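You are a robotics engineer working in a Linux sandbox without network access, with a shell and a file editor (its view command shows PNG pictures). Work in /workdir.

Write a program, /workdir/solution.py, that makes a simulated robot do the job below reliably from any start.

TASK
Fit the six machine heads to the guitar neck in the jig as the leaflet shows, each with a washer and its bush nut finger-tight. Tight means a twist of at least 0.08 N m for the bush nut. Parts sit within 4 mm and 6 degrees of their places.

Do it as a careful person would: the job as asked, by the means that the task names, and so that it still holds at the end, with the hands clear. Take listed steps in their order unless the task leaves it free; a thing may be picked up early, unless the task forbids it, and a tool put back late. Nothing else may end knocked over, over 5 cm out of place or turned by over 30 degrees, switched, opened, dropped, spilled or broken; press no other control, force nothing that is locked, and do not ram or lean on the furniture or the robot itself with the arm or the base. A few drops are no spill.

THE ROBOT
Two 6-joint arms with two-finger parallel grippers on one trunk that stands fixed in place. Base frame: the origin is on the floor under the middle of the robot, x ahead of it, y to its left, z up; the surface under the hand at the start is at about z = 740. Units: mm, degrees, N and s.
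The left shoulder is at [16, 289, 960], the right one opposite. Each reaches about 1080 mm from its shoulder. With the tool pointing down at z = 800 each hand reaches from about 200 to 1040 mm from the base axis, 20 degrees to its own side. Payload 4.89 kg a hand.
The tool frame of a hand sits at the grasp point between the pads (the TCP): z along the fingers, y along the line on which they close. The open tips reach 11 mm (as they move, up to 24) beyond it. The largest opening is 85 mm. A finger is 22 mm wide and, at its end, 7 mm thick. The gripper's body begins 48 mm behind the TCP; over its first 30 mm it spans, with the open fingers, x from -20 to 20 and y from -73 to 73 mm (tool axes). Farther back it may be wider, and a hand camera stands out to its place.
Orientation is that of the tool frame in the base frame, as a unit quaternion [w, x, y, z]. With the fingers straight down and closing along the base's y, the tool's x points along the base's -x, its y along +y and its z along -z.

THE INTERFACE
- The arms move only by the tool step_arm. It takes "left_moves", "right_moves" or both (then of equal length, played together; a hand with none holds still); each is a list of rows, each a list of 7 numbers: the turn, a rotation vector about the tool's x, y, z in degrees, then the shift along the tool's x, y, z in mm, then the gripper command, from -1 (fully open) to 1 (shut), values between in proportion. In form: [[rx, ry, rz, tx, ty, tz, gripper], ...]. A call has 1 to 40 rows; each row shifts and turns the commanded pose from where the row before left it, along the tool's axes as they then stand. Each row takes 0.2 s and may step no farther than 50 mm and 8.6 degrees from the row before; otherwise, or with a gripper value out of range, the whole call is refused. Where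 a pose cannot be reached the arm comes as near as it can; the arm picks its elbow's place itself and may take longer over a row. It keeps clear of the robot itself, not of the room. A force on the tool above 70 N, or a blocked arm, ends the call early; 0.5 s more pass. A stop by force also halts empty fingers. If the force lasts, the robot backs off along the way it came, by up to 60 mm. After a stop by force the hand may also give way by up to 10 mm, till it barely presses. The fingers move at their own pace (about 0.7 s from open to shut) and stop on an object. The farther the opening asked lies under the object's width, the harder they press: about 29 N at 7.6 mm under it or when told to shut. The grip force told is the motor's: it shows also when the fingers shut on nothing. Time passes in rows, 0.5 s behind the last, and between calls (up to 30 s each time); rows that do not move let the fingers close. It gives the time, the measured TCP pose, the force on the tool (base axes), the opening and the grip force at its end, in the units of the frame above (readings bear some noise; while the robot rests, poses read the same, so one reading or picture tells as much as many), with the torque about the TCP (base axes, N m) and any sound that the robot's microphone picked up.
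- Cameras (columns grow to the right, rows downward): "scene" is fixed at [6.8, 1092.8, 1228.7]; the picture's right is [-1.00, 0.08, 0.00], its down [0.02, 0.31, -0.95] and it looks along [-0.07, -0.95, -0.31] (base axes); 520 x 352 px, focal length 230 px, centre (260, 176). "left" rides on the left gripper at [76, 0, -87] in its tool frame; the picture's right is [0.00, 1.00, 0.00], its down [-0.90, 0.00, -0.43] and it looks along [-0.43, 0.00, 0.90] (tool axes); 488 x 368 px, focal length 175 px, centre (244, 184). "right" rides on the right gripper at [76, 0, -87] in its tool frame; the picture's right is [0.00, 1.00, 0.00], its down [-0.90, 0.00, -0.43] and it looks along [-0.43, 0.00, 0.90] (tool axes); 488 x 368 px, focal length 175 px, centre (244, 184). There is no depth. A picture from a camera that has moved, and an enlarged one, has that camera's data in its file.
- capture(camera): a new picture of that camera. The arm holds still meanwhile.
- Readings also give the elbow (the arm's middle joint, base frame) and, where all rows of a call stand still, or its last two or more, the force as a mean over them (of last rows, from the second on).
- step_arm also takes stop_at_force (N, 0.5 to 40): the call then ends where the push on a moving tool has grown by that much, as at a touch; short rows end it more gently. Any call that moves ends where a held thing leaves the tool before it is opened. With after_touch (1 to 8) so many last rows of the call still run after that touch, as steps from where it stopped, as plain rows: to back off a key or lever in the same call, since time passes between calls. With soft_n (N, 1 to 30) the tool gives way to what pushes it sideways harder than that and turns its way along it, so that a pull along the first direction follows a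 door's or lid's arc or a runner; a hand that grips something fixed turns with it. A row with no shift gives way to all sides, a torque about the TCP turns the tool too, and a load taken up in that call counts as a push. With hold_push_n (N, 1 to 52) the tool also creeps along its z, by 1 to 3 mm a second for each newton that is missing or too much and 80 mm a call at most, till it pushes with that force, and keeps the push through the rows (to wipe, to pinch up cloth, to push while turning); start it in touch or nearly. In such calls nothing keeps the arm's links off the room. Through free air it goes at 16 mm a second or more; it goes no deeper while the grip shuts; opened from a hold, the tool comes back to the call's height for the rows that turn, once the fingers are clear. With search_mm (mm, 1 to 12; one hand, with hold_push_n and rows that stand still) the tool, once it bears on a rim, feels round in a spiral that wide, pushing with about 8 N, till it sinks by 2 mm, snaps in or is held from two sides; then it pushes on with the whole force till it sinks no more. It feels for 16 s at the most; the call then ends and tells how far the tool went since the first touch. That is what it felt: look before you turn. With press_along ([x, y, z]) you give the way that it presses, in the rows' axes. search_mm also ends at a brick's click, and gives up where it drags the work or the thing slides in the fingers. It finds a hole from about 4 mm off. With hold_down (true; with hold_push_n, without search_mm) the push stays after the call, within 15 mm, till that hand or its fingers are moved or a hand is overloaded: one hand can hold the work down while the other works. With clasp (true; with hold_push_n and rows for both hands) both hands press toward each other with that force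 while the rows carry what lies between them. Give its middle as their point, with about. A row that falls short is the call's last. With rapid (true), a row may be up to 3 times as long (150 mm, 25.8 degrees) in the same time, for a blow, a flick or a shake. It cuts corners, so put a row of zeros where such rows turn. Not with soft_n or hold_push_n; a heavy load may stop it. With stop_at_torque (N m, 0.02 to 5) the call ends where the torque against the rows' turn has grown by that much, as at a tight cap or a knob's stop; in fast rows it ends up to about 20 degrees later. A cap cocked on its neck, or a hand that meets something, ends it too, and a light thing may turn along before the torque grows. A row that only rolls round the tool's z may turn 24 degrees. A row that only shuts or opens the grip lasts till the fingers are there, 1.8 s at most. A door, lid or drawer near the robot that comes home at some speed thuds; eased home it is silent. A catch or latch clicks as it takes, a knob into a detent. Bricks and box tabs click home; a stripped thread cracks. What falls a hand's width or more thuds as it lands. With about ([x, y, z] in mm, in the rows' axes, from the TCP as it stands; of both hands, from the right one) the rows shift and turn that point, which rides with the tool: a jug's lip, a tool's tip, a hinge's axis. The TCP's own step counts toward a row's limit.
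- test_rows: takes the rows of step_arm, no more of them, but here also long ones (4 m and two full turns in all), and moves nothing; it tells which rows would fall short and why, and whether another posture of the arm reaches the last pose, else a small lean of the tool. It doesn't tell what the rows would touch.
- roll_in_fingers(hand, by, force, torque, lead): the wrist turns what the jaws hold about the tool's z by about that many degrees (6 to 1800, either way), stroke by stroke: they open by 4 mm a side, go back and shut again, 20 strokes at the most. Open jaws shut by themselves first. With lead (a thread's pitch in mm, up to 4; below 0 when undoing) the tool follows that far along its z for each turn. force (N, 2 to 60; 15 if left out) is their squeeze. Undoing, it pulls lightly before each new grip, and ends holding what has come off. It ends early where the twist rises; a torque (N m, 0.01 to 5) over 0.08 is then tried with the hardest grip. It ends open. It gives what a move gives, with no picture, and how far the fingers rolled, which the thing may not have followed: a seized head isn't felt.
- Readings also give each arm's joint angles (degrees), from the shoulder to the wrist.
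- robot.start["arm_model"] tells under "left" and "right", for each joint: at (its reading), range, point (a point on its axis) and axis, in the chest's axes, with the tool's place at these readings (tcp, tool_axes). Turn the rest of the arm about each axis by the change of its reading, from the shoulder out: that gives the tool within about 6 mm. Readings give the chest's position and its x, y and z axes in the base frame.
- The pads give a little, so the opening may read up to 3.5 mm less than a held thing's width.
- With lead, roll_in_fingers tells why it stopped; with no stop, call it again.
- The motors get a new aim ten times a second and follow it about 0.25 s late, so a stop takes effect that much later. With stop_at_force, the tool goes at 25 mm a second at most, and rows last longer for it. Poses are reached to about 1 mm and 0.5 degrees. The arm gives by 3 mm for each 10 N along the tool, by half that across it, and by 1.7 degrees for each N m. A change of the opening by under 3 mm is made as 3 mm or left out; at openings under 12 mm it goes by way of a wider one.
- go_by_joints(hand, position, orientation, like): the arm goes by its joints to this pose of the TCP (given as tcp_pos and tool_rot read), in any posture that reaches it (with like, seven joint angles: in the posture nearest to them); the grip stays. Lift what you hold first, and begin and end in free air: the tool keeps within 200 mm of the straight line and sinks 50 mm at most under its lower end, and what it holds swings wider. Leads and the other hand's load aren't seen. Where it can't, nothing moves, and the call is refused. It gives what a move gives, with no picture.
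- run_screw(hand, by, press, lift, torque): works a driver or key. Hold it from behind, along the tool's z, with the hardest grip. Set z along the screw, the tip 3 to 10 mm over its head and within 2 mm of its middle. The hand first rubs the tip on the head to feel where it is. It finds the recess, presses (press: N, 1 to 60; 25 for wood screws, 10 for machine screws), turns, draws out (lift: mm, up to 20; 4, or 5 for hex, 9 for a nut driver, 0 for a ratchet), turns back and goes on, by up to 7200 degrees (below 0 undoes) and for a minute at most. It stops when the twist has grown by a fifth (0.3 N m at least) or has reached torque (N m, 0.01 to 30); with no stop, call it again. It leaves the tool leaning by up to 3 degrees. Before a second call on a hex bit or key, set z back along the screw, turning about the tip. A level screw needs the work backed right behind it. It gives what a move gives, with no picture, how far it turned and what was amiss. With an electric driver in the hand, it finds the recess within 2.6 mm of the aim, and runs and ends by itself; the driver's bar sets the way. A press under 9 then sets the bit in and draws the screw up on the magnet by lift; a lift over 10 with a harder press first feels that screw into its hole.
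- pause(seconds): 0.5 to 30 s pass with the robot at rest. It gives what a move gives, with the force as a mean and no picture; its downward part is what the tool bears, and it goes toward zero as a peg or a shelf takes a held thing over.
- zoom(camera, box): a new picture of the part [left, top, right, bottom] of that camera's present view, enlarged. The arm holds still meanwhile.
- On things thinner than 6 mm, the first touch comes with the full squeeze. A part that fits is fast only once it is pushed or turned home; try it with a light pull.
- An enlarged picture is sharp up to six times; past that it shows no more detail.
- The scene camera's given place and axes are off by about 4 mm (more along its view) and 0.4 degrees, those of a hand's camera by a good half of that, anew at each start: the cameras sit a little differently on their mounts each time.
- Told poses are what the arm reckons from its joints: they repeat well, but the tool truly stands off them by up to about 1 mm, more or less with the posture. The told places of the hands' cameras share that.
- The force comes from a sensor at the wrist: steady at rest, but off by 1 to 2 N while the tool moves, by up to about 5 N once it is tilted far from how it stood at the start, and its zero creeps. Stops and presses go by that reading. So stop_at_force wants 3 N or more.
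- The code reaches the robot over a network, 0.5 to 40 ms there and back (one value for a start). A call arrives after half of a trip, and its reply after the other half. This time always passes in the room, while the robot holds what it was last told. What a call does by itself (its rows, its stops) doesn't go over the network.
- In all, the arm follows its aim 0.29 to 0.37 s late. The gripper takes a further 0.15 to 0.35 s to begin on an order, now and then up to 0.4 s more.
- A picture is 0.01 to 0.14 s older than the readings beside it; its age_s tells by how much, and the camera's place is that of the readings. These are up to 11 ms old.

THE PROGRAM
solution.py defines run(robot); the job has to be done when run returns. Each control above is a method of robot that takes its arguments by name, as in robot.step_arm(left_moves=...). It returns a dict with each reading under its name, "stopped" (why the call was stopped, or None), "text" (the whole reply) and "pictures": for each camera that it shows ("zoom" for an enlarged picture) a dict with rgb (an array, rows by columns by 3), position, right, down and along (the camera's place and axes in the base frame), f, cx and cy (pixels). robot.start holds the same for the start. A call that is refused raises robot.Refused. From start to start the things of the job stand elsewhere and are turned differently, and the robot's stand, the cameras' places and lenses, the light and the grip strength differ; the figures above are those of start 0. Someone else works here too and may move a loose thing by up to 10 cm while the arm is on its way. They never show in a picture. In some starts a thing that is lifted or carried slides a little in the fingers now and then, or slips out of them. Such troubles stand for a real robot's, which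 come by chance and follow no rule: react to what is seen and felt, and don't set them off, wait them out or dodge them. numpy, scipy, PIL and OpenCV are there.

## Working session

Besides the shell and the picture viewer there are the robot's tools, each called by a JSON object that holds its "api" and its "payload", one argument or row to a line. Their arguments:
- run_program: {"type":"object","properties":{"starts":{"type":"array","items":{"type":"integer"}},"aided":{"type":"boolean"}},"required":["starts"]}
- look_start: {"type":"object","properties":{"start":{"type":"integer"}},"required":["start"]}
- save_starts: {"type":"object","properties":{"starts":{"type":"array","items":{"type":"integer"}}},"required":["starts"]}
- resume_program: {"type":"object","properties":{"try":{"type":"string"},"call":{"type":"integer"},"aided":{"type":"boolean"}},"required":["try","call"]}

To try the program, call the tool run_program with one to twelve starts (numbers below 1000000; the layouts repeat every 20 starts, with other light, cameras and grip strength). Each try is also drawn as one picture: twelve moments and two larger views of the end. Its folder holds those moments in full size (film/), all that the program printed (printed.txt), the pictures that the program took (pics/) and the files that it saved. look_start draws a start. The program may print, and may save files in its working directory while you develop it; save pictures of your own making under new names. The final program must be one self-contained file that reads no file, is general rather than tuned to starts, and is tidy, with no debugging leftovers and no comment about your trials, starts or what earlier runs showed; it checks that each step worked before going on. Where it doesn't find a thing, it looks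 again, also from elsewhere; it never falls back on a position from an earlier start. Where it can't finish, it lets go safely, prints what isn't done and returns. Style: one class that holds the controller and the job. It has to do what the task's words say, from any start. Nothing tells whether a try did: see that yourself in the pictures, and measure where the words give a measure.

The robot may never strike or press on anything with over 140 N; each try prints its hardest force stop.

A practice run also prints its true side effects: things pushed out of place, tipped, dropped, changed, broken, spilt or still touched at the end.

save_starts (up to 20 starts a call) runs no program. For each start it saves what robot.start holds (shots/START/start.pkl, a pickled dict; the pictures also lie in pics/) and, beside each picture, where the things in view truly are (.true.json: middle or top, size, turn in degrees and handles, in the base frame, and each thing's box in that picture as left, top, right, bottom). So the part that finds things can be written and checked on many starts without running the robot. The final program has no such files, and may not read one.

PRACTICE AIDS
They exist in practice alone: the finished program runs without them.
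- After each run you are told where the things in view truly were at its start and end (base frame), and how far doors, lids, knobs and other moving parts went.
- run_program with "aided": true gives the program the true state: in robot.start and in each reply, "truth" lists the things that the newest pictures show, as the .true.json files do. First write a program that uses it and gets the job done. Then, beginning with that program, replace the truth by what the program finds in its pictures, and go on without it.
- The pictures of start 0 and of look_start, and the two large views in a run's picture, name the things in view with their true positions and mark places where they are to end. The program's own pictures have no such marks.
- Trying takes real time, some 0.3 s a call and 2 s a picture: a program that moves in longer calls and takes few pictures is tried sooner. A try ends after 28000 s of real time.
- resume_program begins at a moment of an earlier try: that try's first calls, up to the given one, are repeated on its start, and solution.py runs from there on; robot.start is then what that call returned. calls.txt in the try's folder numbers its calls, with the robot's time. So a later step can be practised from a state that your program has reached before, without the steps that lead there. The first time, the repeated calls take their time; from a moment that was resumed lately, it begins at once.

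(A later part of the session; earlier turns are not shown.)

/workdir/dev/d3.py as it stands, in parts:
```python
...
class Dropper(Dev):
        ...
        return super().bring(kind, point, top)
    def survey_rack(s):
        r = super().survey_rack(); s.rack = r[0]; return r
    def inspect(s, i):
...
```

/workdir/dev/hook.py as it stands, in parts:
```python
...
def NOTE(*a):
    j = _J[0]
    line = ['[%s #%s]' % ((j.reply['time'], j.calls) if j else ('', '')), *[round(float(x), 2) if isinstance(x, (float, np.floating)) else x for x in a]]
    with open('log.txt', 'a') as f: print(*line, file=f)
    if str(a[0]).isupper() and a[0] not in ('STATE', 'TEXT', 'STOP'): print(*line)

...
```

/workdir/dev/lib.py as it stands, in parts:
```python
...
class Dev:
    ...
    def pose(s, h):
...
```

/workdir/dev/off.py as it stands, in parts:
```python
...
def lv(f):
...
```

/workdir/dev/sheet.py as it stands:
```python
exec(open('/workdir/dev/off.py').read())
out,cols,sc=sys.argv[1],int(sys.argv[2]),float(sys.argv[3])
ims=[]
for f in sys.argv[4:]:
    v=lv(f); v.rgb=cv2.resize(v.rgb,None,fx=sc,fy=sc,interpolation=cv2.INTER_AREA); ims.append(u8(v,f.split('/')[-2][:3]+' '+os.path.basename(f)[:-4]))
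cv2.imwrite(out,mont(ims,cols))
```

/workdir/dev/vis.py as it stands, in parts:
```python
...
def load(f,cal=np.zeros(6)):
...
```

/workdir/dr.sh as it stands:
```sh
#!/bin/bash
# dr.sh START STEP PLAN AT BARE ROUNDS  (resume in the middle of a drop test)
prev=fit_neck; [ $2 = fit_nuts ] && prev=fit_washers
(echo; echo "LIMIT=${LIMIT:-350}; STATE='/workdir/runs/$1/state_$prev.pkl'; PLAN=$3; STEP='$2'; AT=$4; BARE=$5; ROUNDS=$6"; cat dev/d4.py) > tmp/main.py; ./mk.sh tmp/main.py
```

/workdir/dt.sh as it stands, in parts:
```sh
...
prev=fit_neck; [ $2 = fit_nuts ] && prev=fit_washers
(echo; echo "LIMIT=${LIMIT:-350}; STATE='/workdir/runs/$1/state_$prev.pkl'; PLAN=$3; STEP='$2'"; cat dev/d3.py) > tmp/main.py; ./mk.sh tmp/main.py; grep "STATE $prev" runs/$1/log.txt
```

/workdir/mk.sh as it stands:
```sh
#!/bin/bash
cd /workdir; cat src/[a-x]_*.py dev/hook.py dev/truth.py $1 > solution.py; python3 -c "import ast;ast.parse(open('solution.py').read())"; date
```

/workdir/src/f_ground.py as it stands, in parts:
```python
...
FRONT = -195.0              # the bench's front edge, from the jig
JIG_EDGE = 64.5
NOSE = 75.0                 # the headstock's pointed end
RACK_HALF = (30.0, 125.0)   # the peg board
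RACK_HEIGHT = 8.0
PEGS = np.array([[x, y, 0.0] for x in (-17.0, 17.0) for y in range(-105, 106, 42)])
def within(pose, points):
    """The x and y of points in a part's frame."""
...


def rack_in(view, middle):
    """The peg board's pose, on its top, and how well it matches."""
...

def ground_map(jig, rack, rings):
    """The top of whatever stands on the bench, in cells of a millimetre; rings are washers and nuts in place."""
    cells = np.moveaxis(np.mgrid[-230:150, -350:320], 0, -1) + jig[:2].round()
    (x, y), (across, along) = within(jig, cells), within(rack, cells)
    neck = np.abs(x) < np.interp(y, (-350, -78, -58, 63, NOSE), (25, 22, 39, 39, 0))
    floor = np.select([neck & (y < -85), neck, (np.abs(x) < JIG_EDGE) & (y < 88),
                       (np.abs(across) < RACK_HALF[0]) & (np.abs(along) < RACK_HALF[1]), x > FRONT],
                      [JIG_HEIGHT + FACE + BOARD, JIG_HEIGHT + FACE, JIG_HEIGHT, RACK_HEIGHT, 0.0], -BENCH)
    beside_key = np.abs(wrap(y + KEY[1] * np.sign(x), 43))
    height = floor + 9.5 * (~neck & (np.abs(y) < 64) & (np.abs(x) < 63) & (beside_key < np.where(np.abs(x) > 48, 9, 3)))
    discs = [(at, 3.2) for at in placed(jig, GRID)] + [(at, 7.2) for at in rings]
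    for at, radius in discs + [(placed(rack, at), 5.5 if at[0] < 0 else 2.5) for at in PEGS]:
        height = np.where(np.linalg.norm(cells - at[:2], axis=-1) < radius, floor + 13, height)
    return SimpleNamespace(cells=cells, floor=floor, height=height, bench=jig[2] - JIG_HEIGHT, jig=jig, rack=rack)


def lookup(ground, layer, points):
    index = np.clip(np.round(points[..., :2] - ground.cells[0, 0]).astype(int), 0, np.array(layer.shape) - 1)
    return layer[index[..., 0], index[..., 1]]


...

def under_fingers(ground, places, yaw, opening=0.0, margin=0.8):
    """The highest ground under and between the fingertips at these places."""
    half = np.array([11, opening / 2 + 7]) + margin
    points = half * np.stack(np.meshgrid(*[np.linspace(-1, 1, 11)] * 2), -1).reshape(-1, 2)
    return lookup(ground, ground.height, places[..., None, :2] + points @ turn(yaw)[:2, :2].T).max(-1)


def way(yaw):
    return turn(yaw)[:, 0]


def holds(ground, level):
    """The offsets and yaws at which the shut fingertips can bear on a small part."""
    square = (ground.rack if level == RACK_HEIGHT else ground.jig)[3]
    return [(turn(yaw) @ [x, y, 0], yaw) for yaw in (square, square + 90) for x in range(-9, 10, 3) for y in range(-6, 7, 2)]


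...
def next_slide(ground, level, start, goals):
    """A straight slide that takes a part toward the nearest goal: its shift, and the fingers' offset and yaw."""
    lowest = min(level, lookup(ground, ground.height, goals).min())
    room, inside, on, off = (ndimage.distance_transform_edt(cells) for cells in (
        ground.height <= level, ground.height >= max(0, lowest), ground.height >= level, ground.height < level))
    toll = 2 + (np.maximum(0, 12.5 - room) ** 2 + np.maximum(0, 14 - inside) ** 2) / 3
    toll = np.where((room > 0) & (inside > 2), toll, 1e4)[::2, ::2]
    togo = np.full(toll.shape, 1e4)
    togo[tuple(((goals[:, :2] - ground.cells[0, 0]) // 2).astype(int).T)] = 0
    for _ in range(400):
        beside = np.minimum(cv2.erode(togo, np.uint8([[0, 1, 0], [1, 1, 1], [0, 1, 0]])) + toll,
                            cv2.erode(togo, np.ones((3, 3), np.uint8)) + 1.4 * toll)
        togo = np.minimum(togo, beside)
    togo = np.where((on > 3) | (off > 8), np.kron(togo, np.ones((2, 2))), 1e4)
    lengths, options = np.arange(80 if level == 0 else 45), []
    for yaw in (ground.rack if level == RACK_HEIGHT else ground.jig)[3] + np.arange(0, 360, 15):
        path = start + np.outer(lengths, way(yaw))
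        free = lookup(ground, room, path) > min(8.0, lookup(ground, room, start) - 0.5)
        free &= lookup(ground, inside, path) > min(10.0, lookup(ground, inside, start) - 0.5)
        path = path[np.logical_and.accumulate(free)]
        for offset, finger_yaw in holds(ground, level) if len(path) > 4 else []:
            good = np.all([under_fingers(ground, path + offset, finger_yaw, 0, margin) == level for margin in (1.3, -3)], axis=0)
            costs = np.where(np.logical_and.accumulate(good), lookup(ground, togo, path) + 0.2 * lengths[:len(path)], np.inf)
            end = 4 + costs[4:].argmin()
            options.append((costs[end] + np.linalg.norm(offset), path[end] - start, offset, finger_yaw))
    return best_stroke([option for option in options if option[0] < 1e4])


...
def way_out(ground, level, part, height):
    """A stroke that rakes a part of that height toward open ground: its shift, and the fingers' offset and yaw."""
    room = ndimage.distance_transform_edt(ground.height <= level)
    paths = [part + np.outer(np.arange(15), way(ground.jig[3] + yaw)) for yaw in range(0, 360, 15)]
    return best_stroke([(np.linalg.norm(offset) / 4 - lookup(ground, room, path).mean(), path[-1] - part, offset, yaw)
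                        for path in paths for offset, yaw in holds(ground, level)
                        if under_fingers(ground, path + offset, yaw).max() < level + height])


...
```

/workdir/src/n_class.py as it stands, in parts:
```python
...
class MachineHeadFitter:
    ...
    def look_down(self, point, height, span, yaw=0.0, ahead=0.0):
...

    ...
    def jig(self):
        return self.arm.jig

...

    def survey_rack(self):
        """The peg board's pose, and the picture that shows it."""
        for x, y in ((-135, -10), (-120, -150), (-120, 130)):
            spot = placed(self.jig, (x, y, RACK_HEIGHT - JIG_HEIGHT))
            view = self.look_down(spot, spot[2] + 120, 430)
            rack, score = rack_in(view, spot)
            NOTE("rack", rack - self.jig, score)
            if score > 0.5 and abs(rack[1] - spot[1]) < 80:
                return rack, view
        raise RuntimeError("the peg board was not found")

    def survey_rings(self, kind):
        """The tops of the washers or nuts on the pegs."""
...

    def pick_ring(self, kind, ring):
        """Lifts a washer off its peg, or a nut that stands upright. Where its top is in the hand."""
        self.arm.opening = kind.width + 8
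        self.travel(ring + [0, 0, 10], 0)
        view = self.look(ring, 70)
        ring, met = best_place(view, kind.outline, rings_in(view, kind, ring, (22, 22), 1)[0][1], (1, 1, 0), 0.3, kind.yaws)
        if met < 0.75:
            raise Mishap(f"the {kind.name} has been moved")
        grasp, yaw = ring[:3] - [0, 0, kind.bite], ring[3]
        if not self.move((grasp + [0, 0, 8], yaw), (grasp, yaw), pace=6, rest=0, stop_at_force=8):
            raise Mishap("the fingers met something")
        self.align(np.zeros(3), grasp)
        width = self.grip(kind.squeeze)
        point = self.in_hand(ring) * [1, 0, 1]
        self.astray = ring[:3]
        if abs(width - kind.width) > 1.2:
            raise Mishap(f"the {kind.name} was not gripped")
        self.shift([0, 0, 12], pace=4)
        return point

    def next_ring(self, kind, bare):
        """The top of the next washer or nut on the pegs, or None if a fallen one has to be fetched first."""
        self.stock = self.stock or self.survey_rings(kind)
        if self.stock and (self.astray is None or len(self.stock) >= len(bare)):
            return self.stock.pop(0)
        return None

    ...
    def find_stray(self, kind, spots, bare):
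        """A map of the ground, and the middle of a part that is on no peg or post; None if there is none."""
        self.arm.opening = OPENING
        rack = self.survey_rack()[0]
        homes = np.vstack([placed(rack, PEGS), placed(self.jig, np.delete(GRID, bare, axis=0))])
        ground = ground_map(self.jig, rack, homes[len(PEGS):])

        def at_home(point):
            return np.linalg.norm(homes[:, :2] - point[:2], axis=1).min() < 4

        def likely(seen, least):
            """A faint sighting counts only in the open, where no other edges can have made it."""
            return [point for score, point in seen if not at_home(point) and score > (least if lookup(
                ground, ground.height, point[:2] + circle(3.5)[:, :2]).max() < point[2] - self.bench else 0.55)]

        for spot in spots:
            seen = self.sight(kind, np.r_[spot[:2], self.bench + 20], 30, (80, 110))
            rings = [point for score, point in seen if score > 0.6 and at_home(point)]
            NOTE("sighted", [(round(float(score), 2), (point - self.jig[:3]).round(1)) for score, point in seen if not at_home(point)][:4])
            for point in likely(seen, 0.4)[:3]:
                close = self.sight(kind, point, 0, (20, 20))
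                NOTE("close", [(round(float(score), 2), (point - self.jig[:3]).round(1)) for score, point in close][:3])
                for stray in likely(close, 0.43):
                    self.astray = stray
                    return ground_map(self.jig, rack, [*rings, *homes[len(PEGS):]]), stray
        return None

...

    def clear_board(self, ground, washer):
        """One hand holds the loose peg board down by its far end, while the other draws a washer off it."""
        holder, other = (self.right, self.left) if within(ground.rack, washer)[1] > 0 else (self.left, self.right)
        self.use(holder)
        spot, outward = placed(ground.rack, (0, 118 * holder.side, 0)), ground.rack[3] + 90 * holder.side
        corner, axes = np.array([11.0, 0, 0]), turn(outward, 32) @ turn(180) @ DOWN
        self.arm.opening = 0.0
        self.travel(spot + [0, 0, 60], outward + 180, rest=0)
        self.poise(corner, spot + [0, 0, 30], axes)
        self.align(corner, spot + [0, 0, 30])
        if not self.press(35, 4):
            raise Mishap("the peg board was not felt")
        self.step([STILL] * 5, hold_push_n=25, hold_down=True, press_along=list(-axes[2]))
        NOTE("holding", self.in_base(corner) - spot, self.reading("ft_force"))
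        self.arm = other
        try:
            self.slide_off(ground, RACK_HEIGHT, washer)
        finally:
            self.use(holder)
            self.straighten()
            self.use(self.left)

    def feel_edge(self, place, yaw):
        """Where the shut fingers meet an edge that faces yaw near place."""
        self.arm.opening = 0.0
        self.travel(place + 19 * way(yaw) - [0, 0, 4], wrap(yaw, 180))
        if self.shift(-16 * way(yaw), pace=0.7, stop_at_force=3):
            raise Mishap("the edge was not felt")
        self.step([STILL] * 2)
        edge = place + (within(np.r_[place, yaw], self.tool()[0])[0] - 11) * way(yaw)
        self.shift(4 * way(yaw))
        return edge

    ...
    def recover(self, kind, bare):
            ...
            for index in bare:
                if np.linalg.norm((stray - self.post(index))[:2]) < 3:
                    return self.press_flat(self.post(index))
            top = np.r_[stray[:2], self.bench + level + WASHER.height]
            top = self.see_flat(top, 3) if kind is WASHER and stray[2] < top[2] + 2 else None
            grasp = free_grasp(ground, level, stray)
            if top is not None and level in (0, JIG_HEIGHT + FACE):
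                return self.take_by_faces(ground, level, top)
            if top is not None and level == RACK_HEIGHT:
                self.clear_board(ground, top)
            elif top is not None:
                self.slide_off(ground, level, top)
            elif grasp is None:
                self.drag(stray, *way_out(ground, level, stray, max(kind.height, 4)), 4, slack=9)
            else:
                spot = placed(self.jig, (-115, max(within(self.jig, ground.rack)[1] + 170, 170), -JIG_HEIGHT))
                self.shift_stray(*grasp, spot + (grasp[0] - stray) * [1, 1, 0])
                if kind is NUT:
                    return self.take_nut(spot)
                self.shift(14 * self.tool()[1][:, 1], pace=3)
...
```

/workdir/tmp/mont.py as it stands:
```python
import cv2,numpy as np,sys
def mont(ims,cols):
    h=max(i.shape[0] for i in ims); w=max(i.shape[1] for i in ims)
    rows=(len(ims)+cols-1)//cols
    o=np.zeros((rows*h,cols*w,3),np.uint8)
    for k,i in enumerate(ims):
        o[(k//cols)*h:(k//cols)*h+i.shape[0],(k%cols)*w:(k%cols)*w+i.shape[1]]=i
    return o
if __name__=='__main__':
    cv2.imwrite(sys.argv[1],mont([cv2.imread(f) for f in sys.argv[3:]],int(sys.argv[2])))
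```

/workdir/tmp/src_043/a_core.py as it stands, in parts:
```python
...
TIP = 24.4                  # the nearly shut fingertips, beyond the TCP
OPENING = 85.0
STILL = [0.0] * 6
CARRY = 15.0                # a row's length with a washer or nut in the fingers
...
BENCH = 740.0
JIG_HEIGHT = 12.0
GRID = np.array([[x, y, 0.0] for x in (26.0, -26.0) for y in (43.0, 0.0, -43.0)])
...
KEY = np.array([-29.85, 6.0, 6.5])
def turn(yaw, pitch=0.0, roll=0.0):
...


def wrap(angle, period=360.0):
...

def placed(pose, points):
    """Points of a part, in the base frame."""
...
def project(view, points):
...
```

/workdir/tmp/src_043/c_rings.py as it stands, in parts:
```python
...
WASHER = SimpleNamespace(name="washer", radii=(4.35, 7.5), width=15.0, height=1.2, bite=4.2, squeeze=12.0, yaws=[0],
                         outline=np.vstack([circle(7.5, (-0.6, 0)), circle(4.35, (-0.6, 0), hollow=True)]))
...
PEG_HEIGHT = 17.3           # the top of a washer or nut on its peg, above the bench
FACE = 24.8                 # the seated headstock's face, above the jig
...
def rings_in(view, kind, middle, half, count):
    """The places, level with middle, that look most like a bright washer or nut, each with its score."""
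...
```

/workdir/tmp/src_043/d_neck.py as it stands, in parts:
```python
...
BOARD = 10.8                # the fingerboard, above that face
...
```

{"api": "resume_program", "payload": {
  "try": "053_start12",
  "call": 171
}}

```text
start 12: the program ran to its end; ended at 366 s after 61 calls; force stops 0; side effects: none; picture: runs/054_start12/film.png
truly, at the start (base frame, mm): guitar neck middle [740.0, -253.0, 779.0], turned -91.0 degrees; machine head middle [480.0, -122.0, 759.0], turned 72.0 degrees; machine head middle [443.0, -196.0, 759.0], turned 94.0 degrees; washer middle [458.0, 107.0, 757.0], turned -98.0 degrees; machine head middle [488.0, -242.0, 759.0], turned 86.0 degrees; washer middle [453.0, 66.0, 757.0], turned -98.0 degrees; machine head middle [454.0, -303.0, 759.0], turned 101.0 degrees; washer middle [447.0, 24.0, 757.0], turned -98.0 degrees; machine head middle [453.0, -367.0, 759.0], turned -111.0 degrees; washer middle [442.0, -17.0, 757.0], turned -98.0 degrees; machine head middle [451.0, -464.0, 759.0], turned 150.0 degrees; washer middle [436.0, -59.0, 757.0], turned -98.0 degrees; bush nut middle [498.0, 145.0, 753.0], turned -98.0 degrees; bush nut middle [492.0, 103.0, 753.0], turned -98.0 degrees; bush nut middle [487.0, 61.0, 753.0], turned -98.0 degrees; bush nut middle [481.0, 20.0, 753.0], turned -98.0 degrees
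truly, at the end (base frame, mm): guitar neck middle [597.0, -180.0, 777.0], turned -90.0 degrees; machine head middle [636.0, 12.0, 771.0], turned -90.0 degrees; washer middle [464.0, 153.0, 757.0], turned -98.0 degrees; machine head middle [557.0, 101.0, 771.0], turned 90.0 degrees; washer middle [459.0, 111.0, 757.0], turned -98.0 degrees; machine head middle [557.0, 15.0, 771.0], turned 90.0 degrees; washer middle [453.0, 69.0, 757.0], turned -98.0 degrees; machine head middle [557.0, 58.0, 771.0], turned 90.0 degrees; washer middle [448.0, 28.0, 757.0], turned -82.0 degrees; machine head middle [636.0, 98.0, 771.0], turned -90.0 degrees; washer middle [442.0, -14.0, 757.0], turned -98.0 degrees; machine head middle [636.0, 55.0, 771.0], turned -89.0 degrees; washer middle [459.0, 35.0, 749.0], turned -87.0 degrees; bush nut middle [499.0, 148.0, 753.0], turned -98.0 degrees; bush nut middle [494.0, 107.0, 753.0], turned -96.0 degrees; bush nut middle [488.0, 65.0, 753.0], turned -98.0 degrees
truly, parts that move: white parts box right back ear turns from 90 (shut) to 0 (open) degrees: 0 at the start, 0 to 0 on the way, 0 at the end; white parts box right side turns from 90 (shut) to 0 (open) degrees: -0 at the start, -0 to -0 on the way, -0 at the end; white parts box lid flap turns from 90 (shut) to 0 (open) degrees: 0 at the start, 0 to 0 on the way, 0 at the end
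[278.6 #132] START [  1.7  -19.45]
[285.3 #134] LANDED True [ 0.25 -0.13  1.8 ] [ 0.4 -0.5  0.5] 0.0
[286.4 #136] PUSHED [ 0.19 -0.24  1.5 ] [-2.8  1.7 12.2]
[287.6 #137] DRAWN [0.98 5.89 1.2 ] [-2.7 -3.9  8.9]
[295.6 #143] AFTER rack [-129.87  -13.97   -7.63] washer in rack [  1.71 -19.81]
[303.2 #146] LANDED True [-0.16 -0.33  1.8 ] [ 1.  -0.2  1. ] 0.0
[304.3 #148] PUSHED [-0.4  -0.14  1.1 ] [-5.7  1.9 23.9]
[305.5 #149] DRAWN [0.15 2.32 0.9 ] [ -9.8 -11.1  22.2]
[313.5 #155] AFTER rack [-129.08  -13.13   -7.53] washer in rack [  1.49 -19.62]
[321.8 #158] LANDED True [ 0.07 -0.23 -0.3 ] [ 0.8  0.3 -0.4]
[323.3 #159] DRAWN [ 1.37 10.17 -0.5 ] [-0.2 -1.7  3.8]
[331.3 #165] SIDE rack [-128.56  -10.65   -7.51] washer in rack [  1.54 -14.19]
[340.0 #168] BENCH [ 0.46 -0.3  -8.1 ]
[342.7 #170] GRIP 62.0 37.4 [ 0.46 -0.1  -4.8 ] [-0.3  1.8 -0.4]
[345.2 #171] LIFT 62.0 [ 0.   0.3 -2.1] [0.   0.03 0.  ]
[346.6 #173] LEAN 15 62.0 [-0.2 -0.4 -3.1]
[347.9 #175] LEAN 22 62.0 [-0.9 -0.4 -3.1]
[349.1 #177] LEAN 28 62.0 [-0.8 -0.4 -3.4]
[350.2 #179] LEAN 34 62.0 [-1.2 -0.9 -4.1]
[351.5 #181] LEAN 40 62.0 [-1.7 -1.1 -4.3]
[352.5 #183] LEAN 46 62.0 [-2.4 -0.9 -4.1]
```

```bash
cd /workdir; R=runs/054_start12; ls $R/*.pkl | xargs -n1 basename | tr '\n' ' '; python3 dev/sheet.py tmp/s1.png 4 0.75 $R/v*_run.pkl $R/v*survey_rack.pkl
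```

```text
state_x1.pkl v130_survey_rack.pkl v132_see_flat.pkl v135_run.pkl v138_run.pkl v141_survey_rack.pkl v143_see_flat.pkl v147_run.pkl v150_run.pkl v153_survey_rack.pkl v155_see_flat.pkl v160_run.pkl v163_survey_rack.pkl v165_see_flat.pkl v173_run.pkl v175_run.pkl v177_run.pkl v179_run.pkl v181_run.pkl v183_run.pkl v189_survey_rack.pkl 
```

View /workdir/tmp/s1.png

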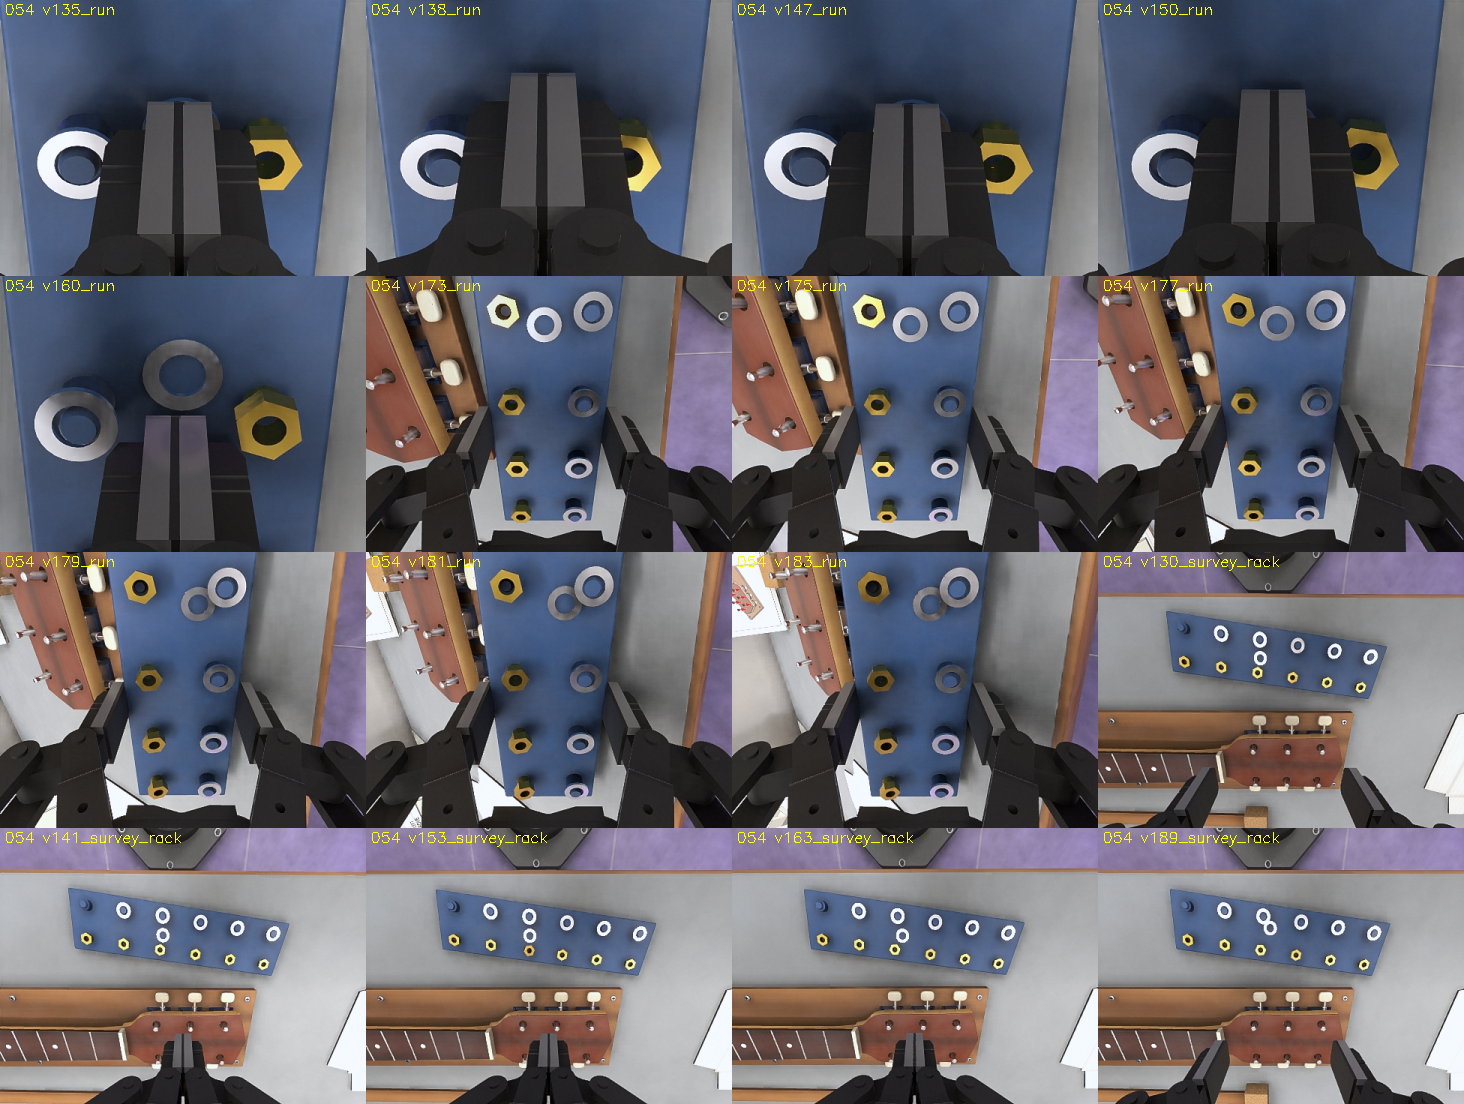

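```bash
cd /workdir; cat > tmp/t20.py <<'E'
exec(open('/workdir/dev/off.py').read())
ims=[]
for f,op in (('runs/054_start12/v160_run.pkl',0),('runs/054_start12/v138_run.pkl',0)):
    v=lv(f); tip,ax=v.tool
    im=cv2.resize(np.clip(v.rgb[...,::-1]*1.6,0,255).astype(np.uint8),None,fx=2,fy=2,interpolation=cv2.INTER_CUBIC)
    def box(x,y,z0,z1,col):
        P=np.array([[x,-y,z1],[x,-y,z0],[x,y,z0],[x,y,z1]])@ax.T+tip
        u=((project(v,P)+.5)*2).astype(np.int32); cv2.polylines(im,[u],False,col,1)
    box(11,6.3,-0.8,-20,(0,0,255)); box(7.5,13,-6.3,-25,(0,255,0))
    ims.append(im)
cv2.imwrite('tmp/s1.png',np.hstack(ims))
E
python3 tmp/t20.py
```

```text
(no output)
```

View /workdir/tmp/s1.png

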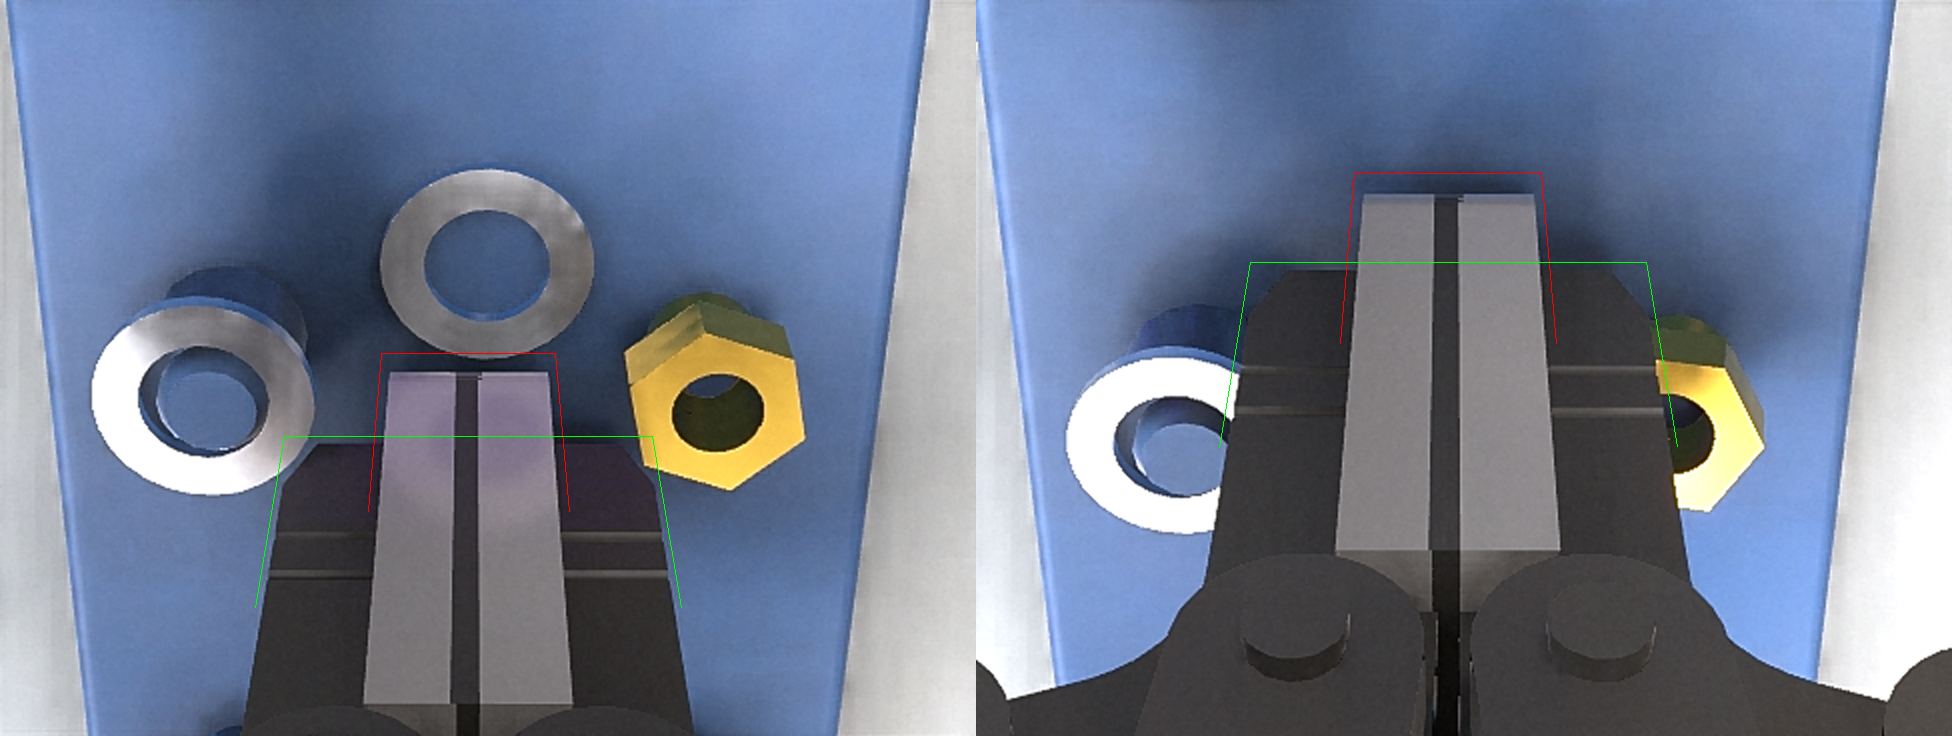

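```bash
cd /workdir; cp -r src tmp/src_054; cat tmp/t12.py; python3 - <<'E'
import re
p='src/f_ground.py'; s=open(p).read()
old=s[s.index('def ground_map'):s.index('def lookup')]
new='''def ground_map(jig, rack, rings):
    """The top of whatever stands on the bench, in cells of a millimetre; rings are washers and nuts in place."""
    cells = np.moveaxis(np.mgrid[-230:150, -350:320], 0, -1) + jig[:2].round()
    (x, y), (across, along) = within(jig, cells), within(rack, cells)
    neck = np.abs(x) < np.interp(y, (-350, -78, -58, 63, NOSE), (25, 22, 39, 39, 0))
    floor = np.select([neck & (y < -85), neck, (np.abs(x) < JIG_EDGE) & (y < 88),
                       (np.abs(across) < RACK_HALF[0]) & (np.abs(along) < RACK_HALF[1]), x > FRONT],
                      [JIG_HEIGHT + FACE + BOARD, JIG_HEIGHT + FACE, JIG_HEIGHT, RACK_HEIGHT, 0.0], -BENCH)
    beside_key = np.abs(wrap(y + KEY[1] * np.sign(x), 43))
    height = floor + 9.5 * (~neck & (np.abs(y) < 64) & (np.abs(x) < 63) & (beside_key < np.where(np.abs(x) > 48, 9, 3)))
    discs = [(at, 7.5 if within(rack, at)[0] < 0 else 6.4, 9.3 if within(jig, at)[0] < -JIG_EDGE else 5.0) for at in rings]
    discs += [(placed(rack, at), 5.5 if at[0] < 0 else 2.5, 9.3) for at in PEGS] + [(at, 3.2, 13.2) for at in placed(jig, GRID)]
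    for at, radius, rise in discs:
        height = np.where(np.linalg.norm(cells - at[:2], axis=-1) < radius, floor + rise, height)
    return SimpleNamespace(cells=cells, floor=floor, height=height, bench=jig[2] - JIG_HEIGHT, jig=jig, rack=rack)


'''
s=s.replace(old,new)
old=s[s.index('def under_fingers'):s.index('def way(')]
new='''def under_fingers(ground, places, yaw, opening=0.0, margin=0.8):
    """The level at which the fingertips come to rest when they are lowered at these places."""
    levels = []
    for wide, thick, above in FINGER:
        half = np.array([wide, opening / 2 + thick]) + margin
        points = half * np.stack(np.meshgrid(*[np.linspace(-1, 1, 11)] * 2), -1).reshape(-1, 2)
        levels.append(lookup(ground, ground.height, places[..., None, :2] + points @ turn(yaw)[:2, :2].T).max(-1) - above)
    return np.max(levels, axis=0)


'''
s=s.replace(old,new)
s=s.replace('''def holds(ground, level):
    """The offsets and yaws at which the shut fingertips can bear on a small part."""
    square = (ground.rack if level == RACK_HEIGHT else ground.jig)[3]
    return [(turn(yaw) @ [x, y, 0], yaw) for yaw in (square, square + 90) for x in range(-9, 10, 3) for y in range(-6, 7, 2)]
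''','''def holds(ground, level, reach):
    """The offsets and yaws at which the shut fingertips can bear on a small part."""
    square = (ground.rack if level == RACK_HEIGHT else ground.jig)[3]
    return [(turn(yaw) @ [x, y, 0], yaw) for yaw in (square, square + 90)
            for x in np.linspace(-reach, reach, 13) for y in (0, -3, 3, -6, 6)]
''')
s=s.replace("holds(ground, level) if len(path)","holds(ground, level, 15) if len(path)").replace("for offset, yaw in holds(ground, level)\n","for offset, yaw in holds(ground, level, 9)\n")
open(p,'w').write(s)
p='src/a_core.py'; s=open(p).read()
s=s.replace("OPENING = 85.0\n","FINGER = ((11, 6.5, 0), (7.5, 12.5, 5.5), (14, 22, 33))     # half width, thickness and height of its pad, back and joint\nOPENING = 85.0\n")
open(p,'w').write(s)
E
```

```text
exec(open('/workdir/dev/off.py').read())
import time
v=lv(sorted(glob.glob('runs/050_start12/v1*survey_rack.pkl'))[0]); j=v.jig
rack,score=rack_in(v,placed(j,(-135,-10,-4))); g=ground_map(j,rack,placed(rack,PEGS[2:]))
im=cv2.applyColorMap((g.height.clip(-5,55)*4+20).astype(np.uint8),cv2.COLORMAP_VIRIDIS); im=cv2.resize(im,None,fx=2,fy=2,interpolation=0)
P=lambda p: tuple(int(a) for a in ((p[:2]-g.cells[0,0])*2+1)[::-1])
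rng=np.random.default_rng(1)
for L,n in ((0,4),(8,14),(12,8),(36.8,5)):
    room=ndimage.distance_transform_edt(g.height<=L)
    ok=(g.height==L)&(room>6)&(np.abs(g.cells[...,1]-j[1])<110)&(g.cells[...,0]-j[0]>-160)&(g.cells[...,0]-j[0]<(40 if L else 100))&(ndimage.distance_transform_edt(g.height>=L)>2)
    goals=landings(g,L) if L in (8,12) else placed(j,[(-190,60,0) if L==0 else (0,70,0)])
    for p in g.cells[ok][rng.choice(ok.sum(),n)]:
        p=np.r_[p,g.bench+L]; cv2.circle(im,P(p),15,(0,0,255),1); t=time.time()
        for k in range(12):
            if np.linalg.norm(goals[:,:2]-p[:2],axis=1).min()<3.5: break
            try: o=next_slide(g,L,p,goals)
            except RuntimeError: k=-1; cv2.circle(im,P(p),5,(255,0,255),-1); break
            cv2.arrowedLine(im,P(p),P(p+o[0]),(0,128,255),1,tipLength=0.1); p=p+o[0]
        print(L,k,round(time.time()-t,1),end=' | ',flush=True)
cv2.imwrite('tmp/s.png',im[:720,200:1200])
```

```bash
cd /workdir; python3 - <<'E'
p='src/n_class.py'; s=open(p).read()
def sub(a,b,new):
    global s
    i=s.index(a); k=s.index(b,i); s=s[:i]+new+s[k:]
sub('    def survey_rack(self):','    def pick_ring','''    def survey_rack(self, kind):
        """The peg board's pose. Takes stock of the washers or nuts on it."""
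        for x, y in ((-135, -10), (-120, -150), (-120, 130)):
            spot = placed(self.jig, (x, y, RACK_HEIGHT - JIG_HEIGHT))
            view = self.look_down(spot, spot[2] + 120, 430)
            rack, score = rack_in(view, spot)
            if score > 0.5 and abs(rack[1] - spot[1]) < 80:
                found = [ring for score, ring in rings_in(view, kind, np.r_[rack[:2], self.bench + PEG_HEIGHT], (90, 140), 12)
                         if score > 0.65 and np.linalg.norm((placed(rack, PEGS) - ring)[:, :2], axis=1).min() < 5]
                self.stock = sorted(found, key=lambda ring: ring[1])
                NOTE("rack", rack - self.jig, score, kind.name, len(found))
                return rack
        raise RuntimeError("the peg board was not found")

''')
s=s.replace('''        self.stock = self.stock or self.survey_rings(kind)
''','''        if not self.stock:
            self.survey_rack(kind)
''')
sub('        rack = self.survey_rack()[0]\n','        def at_home','''        rack = self.survey_rack(kind)
        pegs, served = placed(rack, PEGS), placed(self.jig, np.delete(GRID, bare, axis=0))
        ground = ground_map(self.jig, rack, [*self.stock, *served, *(pegs[6:] if kind is WASHER else [])])

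''')
s=s.replace("return np.linalg.norm(homes[:, :2] - point[:2], axis=1).min() < 4","return np.linalg.norm((np.vstack([pegs, served]) - point)[:, :2], axis=1).min() < 4")
s=s.replace("            rings = [point for score, point in seen if score > 0.6 and at_home(point)]\n","")
s=s.replace("return ground_map(self.jig, rack, [*rings, *homes[len(PEGS):]]), stray","return ground, stray")
sub('    def clear_board','    def feel_edge','')
s=s.replace('''            if top is not None and level == RACK_HEIGHT:
                self.clear_board(ground, top)
            elif top is not None:
''','''            if top is not None:
''')
open(p,'w').write(s)
for p in ('dev/d3.py','dev/d4.py'):
    s=open(p).read()
    s=s.replace('''    def survey_rack(s):
        r = super().survey_rack(); s.rack = r[0]; return r''','''    def survey_rack(s, kind):
        s.rack = super().survey_rack(kind); return s.rack''')
    open(p,'w').write(s)
E
tail -22 dev/d4.py; sed -i 's/g=ground_map(j,rack,placed(rack,PEGS\[2:\]))/g=ground_map(j,rack,placed(rack,PEGS[1:]))/; s/((0,4),(8,14),(12,8),(36.8,5))/((0,3),(8,26),(12,10),(36.8,12))/' tmp/t12.py; time python3 tmp/t12.py
```

```text
        if r[1] is not None and STEP == 'fit_washers': NOTE('PLACED', i)
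        return r
    def screw(s, index):
        nut, met = s.see_nut(index); NOTE('PLACED', index, nut[2] - s.jig[2], met); return met > 0.4

def run(robot):
    j = Dropper(robot, STATE); j.plan = list(PLAN); j.stock = []; j.arm = j.left; j.arm.opening = OPENING
    j.astray = None if AT is None else j.jig[:3] + AT
    bare = list(BARE)
    try:
        for _ in range(ROUNDS):
            if STEP == 'fit_nuts':
                ok = j.attempt(j.place_nut, bare[0], bare)
                if ok and j.screw(bare[0]): bare.pop(0); j.astray = None
            else:
                tops = [j.post(i) for i in range(6)]
                served = j.attempt(j.place_washer, bare, j.survey_posts())
                for i in bare[:] if served is None else [served]:
                    if j.inspect(i)[1] is not None: bare.remove(i); j.astray = None
    except (RuntimeError, Mishap) as e: NOTE('ENDED', e)
    except Exception:
        import traceback; traceback.print_exc()
0 11 44.6 | 0 11 51.9 | 0 11 61.3 | 8 1 3.1 | 8 1 3.4 | 8 1 2.9 | 8 1 2.3 | 8 1 1.7 | 8 1 3.0 | 8 1 2.2 | 8 1 2.8 | 8 1 3.2 | 8 1 2.1 | 8 1 2.2 | 8 1 3.7 | 8 2 6.0 | 8 2 5.1 | 8 3 7.4 | 8 1 2.5 | 8 1 3.2 | 8 1 2.1 | 8 2 5.1 | 8 1 2.4 | 8 1 2.9 | 8 2 4.4 | 8 2 6.0 | 8 2 4.9 | 8 3 7.4 | 8 1 2.8 | 12 2 5.8 | 12 -1 2.3 | 12 1 3.6 | 12 2 8.6 | 12 1 3.8 | 12 -1 1.3 | 12 1 3.5 | 12 2 7.2 | 12 -1 2.3 | 12 1 3.5 | 36.8 11 34.2 | 36.8 11 24.8 | 36.8 11 30.7 | 36.8 11 26.8 | 36.8 11 23.6 | 36.8 11 24.9 | 36.8 11 30.0 | 36.8 11 31.2 | 36.8 11 31.9 | 
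Still running in the background as job /tmp/bash_jobs.1000/bf7026f591d5 (pid 8542).
```

View /workdir/tmp/s.png

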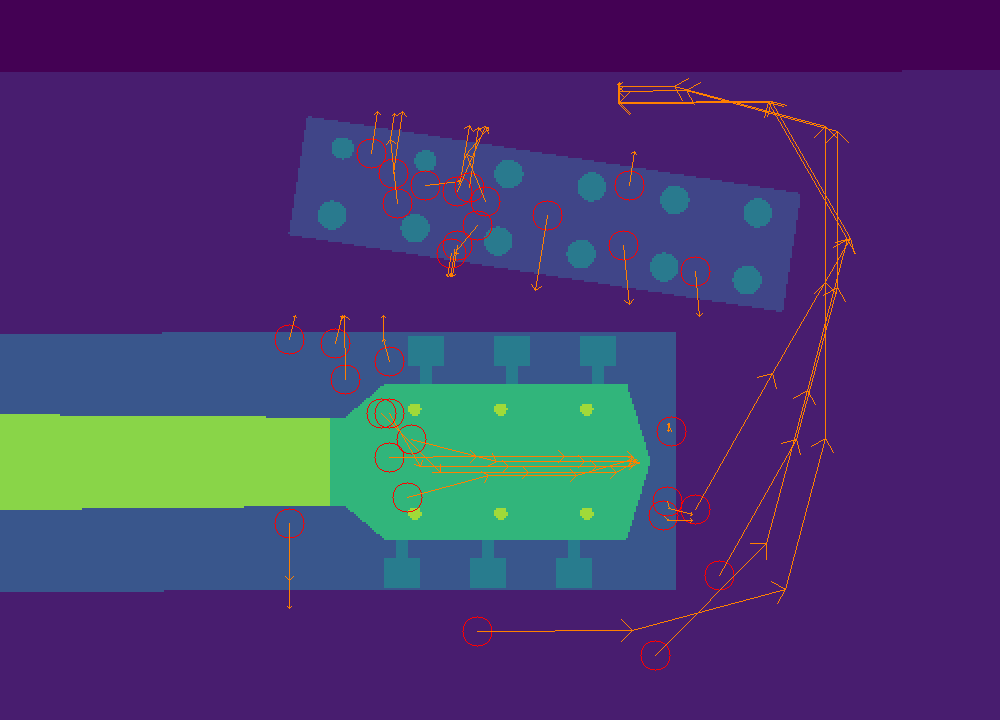

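```bash
cd /workdir; kill -- -$(cat /tmp/bash_jobs.1000/bf7026f591d5/pid); LIMIT=220 ./dr.sh 021_start12 fit_washers "[]" "[-130.7,-33.6,-2.8]" "[2,5,1,4,0,3]" 1
```

```text
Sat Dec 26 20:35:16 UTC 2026
```

{"api": "resume_program", "payload": {
  "try": "053_start12",
  "call": 171
}}

```text
start 12: the program crashed; ended at 693 s after 221 calls; force stops 0; side effects: mh washer5 is still touched; picture: runs/055_start12/film.png
truly, at the start (base frame, mm): guitar neck middle [740.0, -253.0, 779.0], turned -91.0 degrees; machine head middle [480.0, -122.0, 759.0], turned 72.0 degrees; machine head middle [443.0, -196.0, 759.0], turned 94.0 degrees; washer middle [458.0, 107.0, 757.0], turned -98.0 degrees; machine head middle [488.0, -242.0, 759.0], turned 86.0 degrees; washer middle [453.0, 66.0, 757.0], turned -98.0 degrees; machine head middle [454.0, -303.0, 759.0], turned 101.0 degrees; washer middle [447.0, 24.0, 757.0], turned -98.0 degrees; machine head middle [453.0, -367.0, 759.0], turned -111.0 degrees; washer middle [442.0, -17.0, 757.0], turned -98.0 degrees; machine head middle [451.0, -464.0, 759.0], turned 150.0 degrees; washer middle [436.0, -59.0, 757.0], turned -98.0 degrees; bush nut middle [498.0, 145.0, 753.0], turned -98.0 degrees; bush nut middle [492.0, 103.0, 753.0], turned -98.0 degrees; bush nut middle [487.0, 61.0, 753.0], turned -98.0 degrees; bush nut middle [481.0, 20.0, 753.0], turned -98.0 degrees
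truly, at the end (base frame, mm): guitar neck middle [597.0, -180.0, 777.0], turned -90.0 degrees; machine head middle [636.0, 12.0, 771.0], turned -90.0 degrees; washer middle [484.0, 148.0, 757.0], turned -97.0 degrees; machine head middle [557.0, 101.0, 771.0], turned 90.0 degrees; washer middle [479.0, 106.0, 757.0], turned -97.0 degrees; machine head middle [557.0, 15.0, 771.0], turned 90.0 degrees; washer middle [474.0, 65.0, 757.0], turned -97.0 degrees; machine head middle [557.0, 58.0, 771.0], turned 90.0 degrees; washer middle [468.0, 23.0, 757.0], turned -97.0 degrees; machine head middle [636.0, 98.0, 771.0], turned -90.0 degrees; washer middle [463.0, -18.0, 757.0], turned -97.0 degrees; machine head middle [636.0, 55.0, 771.0], turned -89.0 degrees; washer middle [480.0, 36.0, 749.0], turned 105.0 degrees; bush nut middle [518.0, 144.0, 753.0], turned -97.0 degrees; bush nut middle [512.0, 102.0, 753.0], turned -97.0 degrees; bush nut middle [507.0, 61.0, 753.0], turned -97.0 degrees
[297.3 #146] STRAY washer [-130.7   -33.72   -2.5 ] 8.0
[335.8 #169] STRAY washer [-131.81  -17.8    -2.5 ] 8.0
[372.2 #192] STRAY washer [-123.14  -19.31   -3.  ] 8.0
[407.8 #215] STRAY washer [-113.52  -20.68   -2.75] 8.0
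[447.8 #238] STRAY washer [-111.68  -21.52   -2.75] 8.0
[488.9 #261] STRAY washer [-113.59  -21.4    -3.  ] 8.0
[604.6 #315] STRAY washer [-116.55  -21.42   -2.25] 8.0
call limit
```

```bash
cd /workdir; grep -v TEXT runs/055_start12/log.txt | grep -v -E "sighted|close|inspect" | cut -c1-200
```

```text
[276.9 #130] posts [array([-0.1 ,  0.25]), array([-0.1,  0. ]), array([ 0.  , -0.05]), array([-0.1 , -0.05]), array([-0.1, -0.1]), array([ 0. , -0.1])] [0.72 0.95 0.94 0.95 0.95 0.88]
[279.5 #132] rack [-130.07  -14.31   -4.     -7.65   -0.      0.  ] 0.68 washer 5
[281.5 #134] rack [-130.05  -14.17   -4.     -7.64   -0.      0.  ] 0.69 washer 5
[297.3 #146] STRAY washer [-130.7   -33.72   -2.5 ] 8.0
[299.9 #148] flat [-130.9   -33.62   -2.8 ] [-0.2  0.1  0. ] 0.99
[299.9 #148] slide [1.32 9.91 0.  ] [ 1.97 14.87  0.  ] 82.44
[317.6 #155] flat [-131.48  -18.79   -2.8 ] [-1.7  6.4  0. ] 0.43
[319.6 #157] rack [-129.33  -11.83   -4.     -7.65   -0.      0.  ] 0.69 washer 5
[335.8 #169] STRAY washer [-131.81  -17.8    -2.5 ] 8.0
[338.3 #171] flat [-131.61  -17.6    -2.8 ] [0.2 0.2 0. ] 0.99
[338.3 #171] slide [41.63 -5.54  0.  ] [-1.69  6.28  0.  ] -7.57
[354.0 #178] flat [-107.42  -35.     -2.8 ] [-11.2 -12.7   0. ] 0.38
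[356.0 #180] rack [-120.68  -13.26   -4.     -8.34   -0.      0.  ] 0.72 washer 5
[372.2 #192] STRAY washer [-123.14  -19.31   -3.  ] 8.0
[374.8 #194] flat [-123.44  -19.21   -2.8 ] [-0.3  0.1  0. ] 0.99
[374.8 #194] slide [41.56 -6.04  0.  ] [-1.61  6.3   0.  ] -8.27
[390.1 #201] flat [-95.71 -36.95  -2.8 ] [ -7.6 -12.6   0. ] 0.44
[392.1 #203] rack [-111.36  -14.59   -4.     -7.7    -0.      0.  ] 0.71 washer 5
[407.8 #215] STRAY washer [-113.52  -20.68   -2.75] 8.0
[410.4 #217] flat [-113.52  -20.78   -2.8 ] [ 0.  -0.1  0. ] 0.99
[410.4 #217] slide [26.76 -3.58  0.  ] [0.66 4.96 0.  ] 82.38
[429.3 #224] flat [-85.07 -24.52  -2.8 ] [ 5.7 -0.7  0. ] 0.11
[431.2 #226] rack [-110.22  -15.4    -4.     -6.88   -0.      0.  ] 0.69 washer 5
[447.8 #238] STRAY washer [-111.68  -21.52   -2.75] 8.0
[450.4 #240] flat [-111.78  -21.32   -2.8 ] [-0.1  0.2  0. ] 0.99
[450.4 #240] slide [-15.78   6.31   0.  ] [6.25 1.77 0.  ] 83.2
[470.3 #247] flat [-125.59  -20.15   -2.8 ] [-0.4 -4.2  0. ] 0.11
[472.3 #249] rack [-110.08  -15.46   -4.     -6.84   -0.      0.  ] 0.69 washer 5
[488.9 #261] STRAY washer [-113.59  -21.4    -3.  ] 8.0
[491.3 #263] flat [-113.69  -21.5    -2.8 ] [-0.1 -0.1  0. ] 0.99
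[491.3 #263] slide [-7.21  5.39  0.  ] [3.27 2.13 0.  ] 83.24
[509.2 #270] flat [-114.22  -21.02   -2.8 ] [ 5.6 -4.1  0. ] 0.99
[509.2 #270] slide [-7.21  5.39  0.  ] [3.27 2.13 0.  ] 83.24
[529.2 #278] flat [-116.24  -21.84   -2.8 ] [ 4.1 -5.4  0. ] 0.99
[529.2 #278] slide [-4.95  6.28  0.  ] [6.25 1.78 0.  ] 83.24
[547.2 #285] flat [-116.35  -21.7    -2.8 ] [ 4.1 -5.2  0. ] 0.99
[547.2 #285] slide [-4.95  6.28  0.  ] [6.25 1.78 0.  ] 83.24
[566.6 #293] flat [-116.56  -21.66   -2.8 ] [ 4.  -5.3  0. ] 0.99
[566.6 #293] slide [-4.33  5.5   0.  ] [6.25 1.78 0.  ] 83.24
[586.1 #301] flat [-116.74  -21.29   -2.8 ] [ 3.5 -4.3  0. ] 0.99
[588.0 #303] rack [-110.29  -15.23   -4.     -6.87   -0.      0.  ] 0.69 washer 5
[604.6 #315] STRAY washer [-116.55  -21.42   -2.25] 8.0
[607.2 #317] flat [-116.55  -21.52   -2.8 ] [ 0.  -0.1  0. ] 0.99
[607.2 #317] slide [-4.33  5.5   0.  ] [6.25 1.77 0.  ] 83.2
[626.1 #324] flat [-116.92  -21.14   -2.8 ] [ 3.3 -4.3  0. ] 0.99
[626.1 #324] slide [-4.33  5.5   0.  ] [6.25 1.77 0.  ] 83.2
[644.3 #331] flat [-117.1   -20.87   -2.8 ] [ 3.5 -4.4  0. ] 0.99
[644.3 #331] slide [-3.71  4.71  0.  ] [6.25 1.77 0.  ] 83.2
[662.6 #338] flat [-117.26  -20.96   -2.8 ] [ 3.  -4.1  0. ] 0.99
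[662.6 #338] slide [-3.71  4.71  0.  ] [6.25 1.77 0.  ] 83.2
[681.6 #345] flat [-117.21  -21.05   -2.8 ] [ 3.2 -4.1  0. ] 0.99
[681.6 #345] slide [-3.71  4.71  0.  ] [6.25 1.77 0.  ] 83.2
```

```bash
cd /workdir; ls shots/0 shots/0/pics; python3 - <<'E'
import json,glob,numpy as np
for k in range(20):
    T={}
    for f in glob.glob('shots/%d/**/*.true.json'%k,recursive=True):
        d=json.load(open(f)); d=d.get('things',d) if isinstance(d,dict) else d
        for t in d: T[t['name']+str([round(a) for a in t.get('centre',t.get('middle',t.get('top')))])]=t
    if k==0: print(set(t['name'] for t in T.values())); print(list(T.values())[0])
E
python3 dev/sheet.py tmp/s1.png 3 0.9 runs/021_start{8,10,11,12,13,14}/v00[1-3]_find_jig.pkl
```

```text
shots/0:
pics
start.pkl

shots/0/pics:
000_left.json
000_left.png
000_left.true.json
000_right.json
000_right.png
000_right.true.json
000_scene.json
000_scene.png
000_scene.true.json
{'machine head', 'bush nut', 'guitar neck', 'washer'}
{'name': 'guitar neck', 'centre': [692.0, -105.0, 779.0], 'size': [625.0, 80.0, 27.0], 'yaw': -92.0, 'tilt': 0, 'foot_top_z': [766.0, 793.0], 'box': [0, 197, 288, 234]}
```

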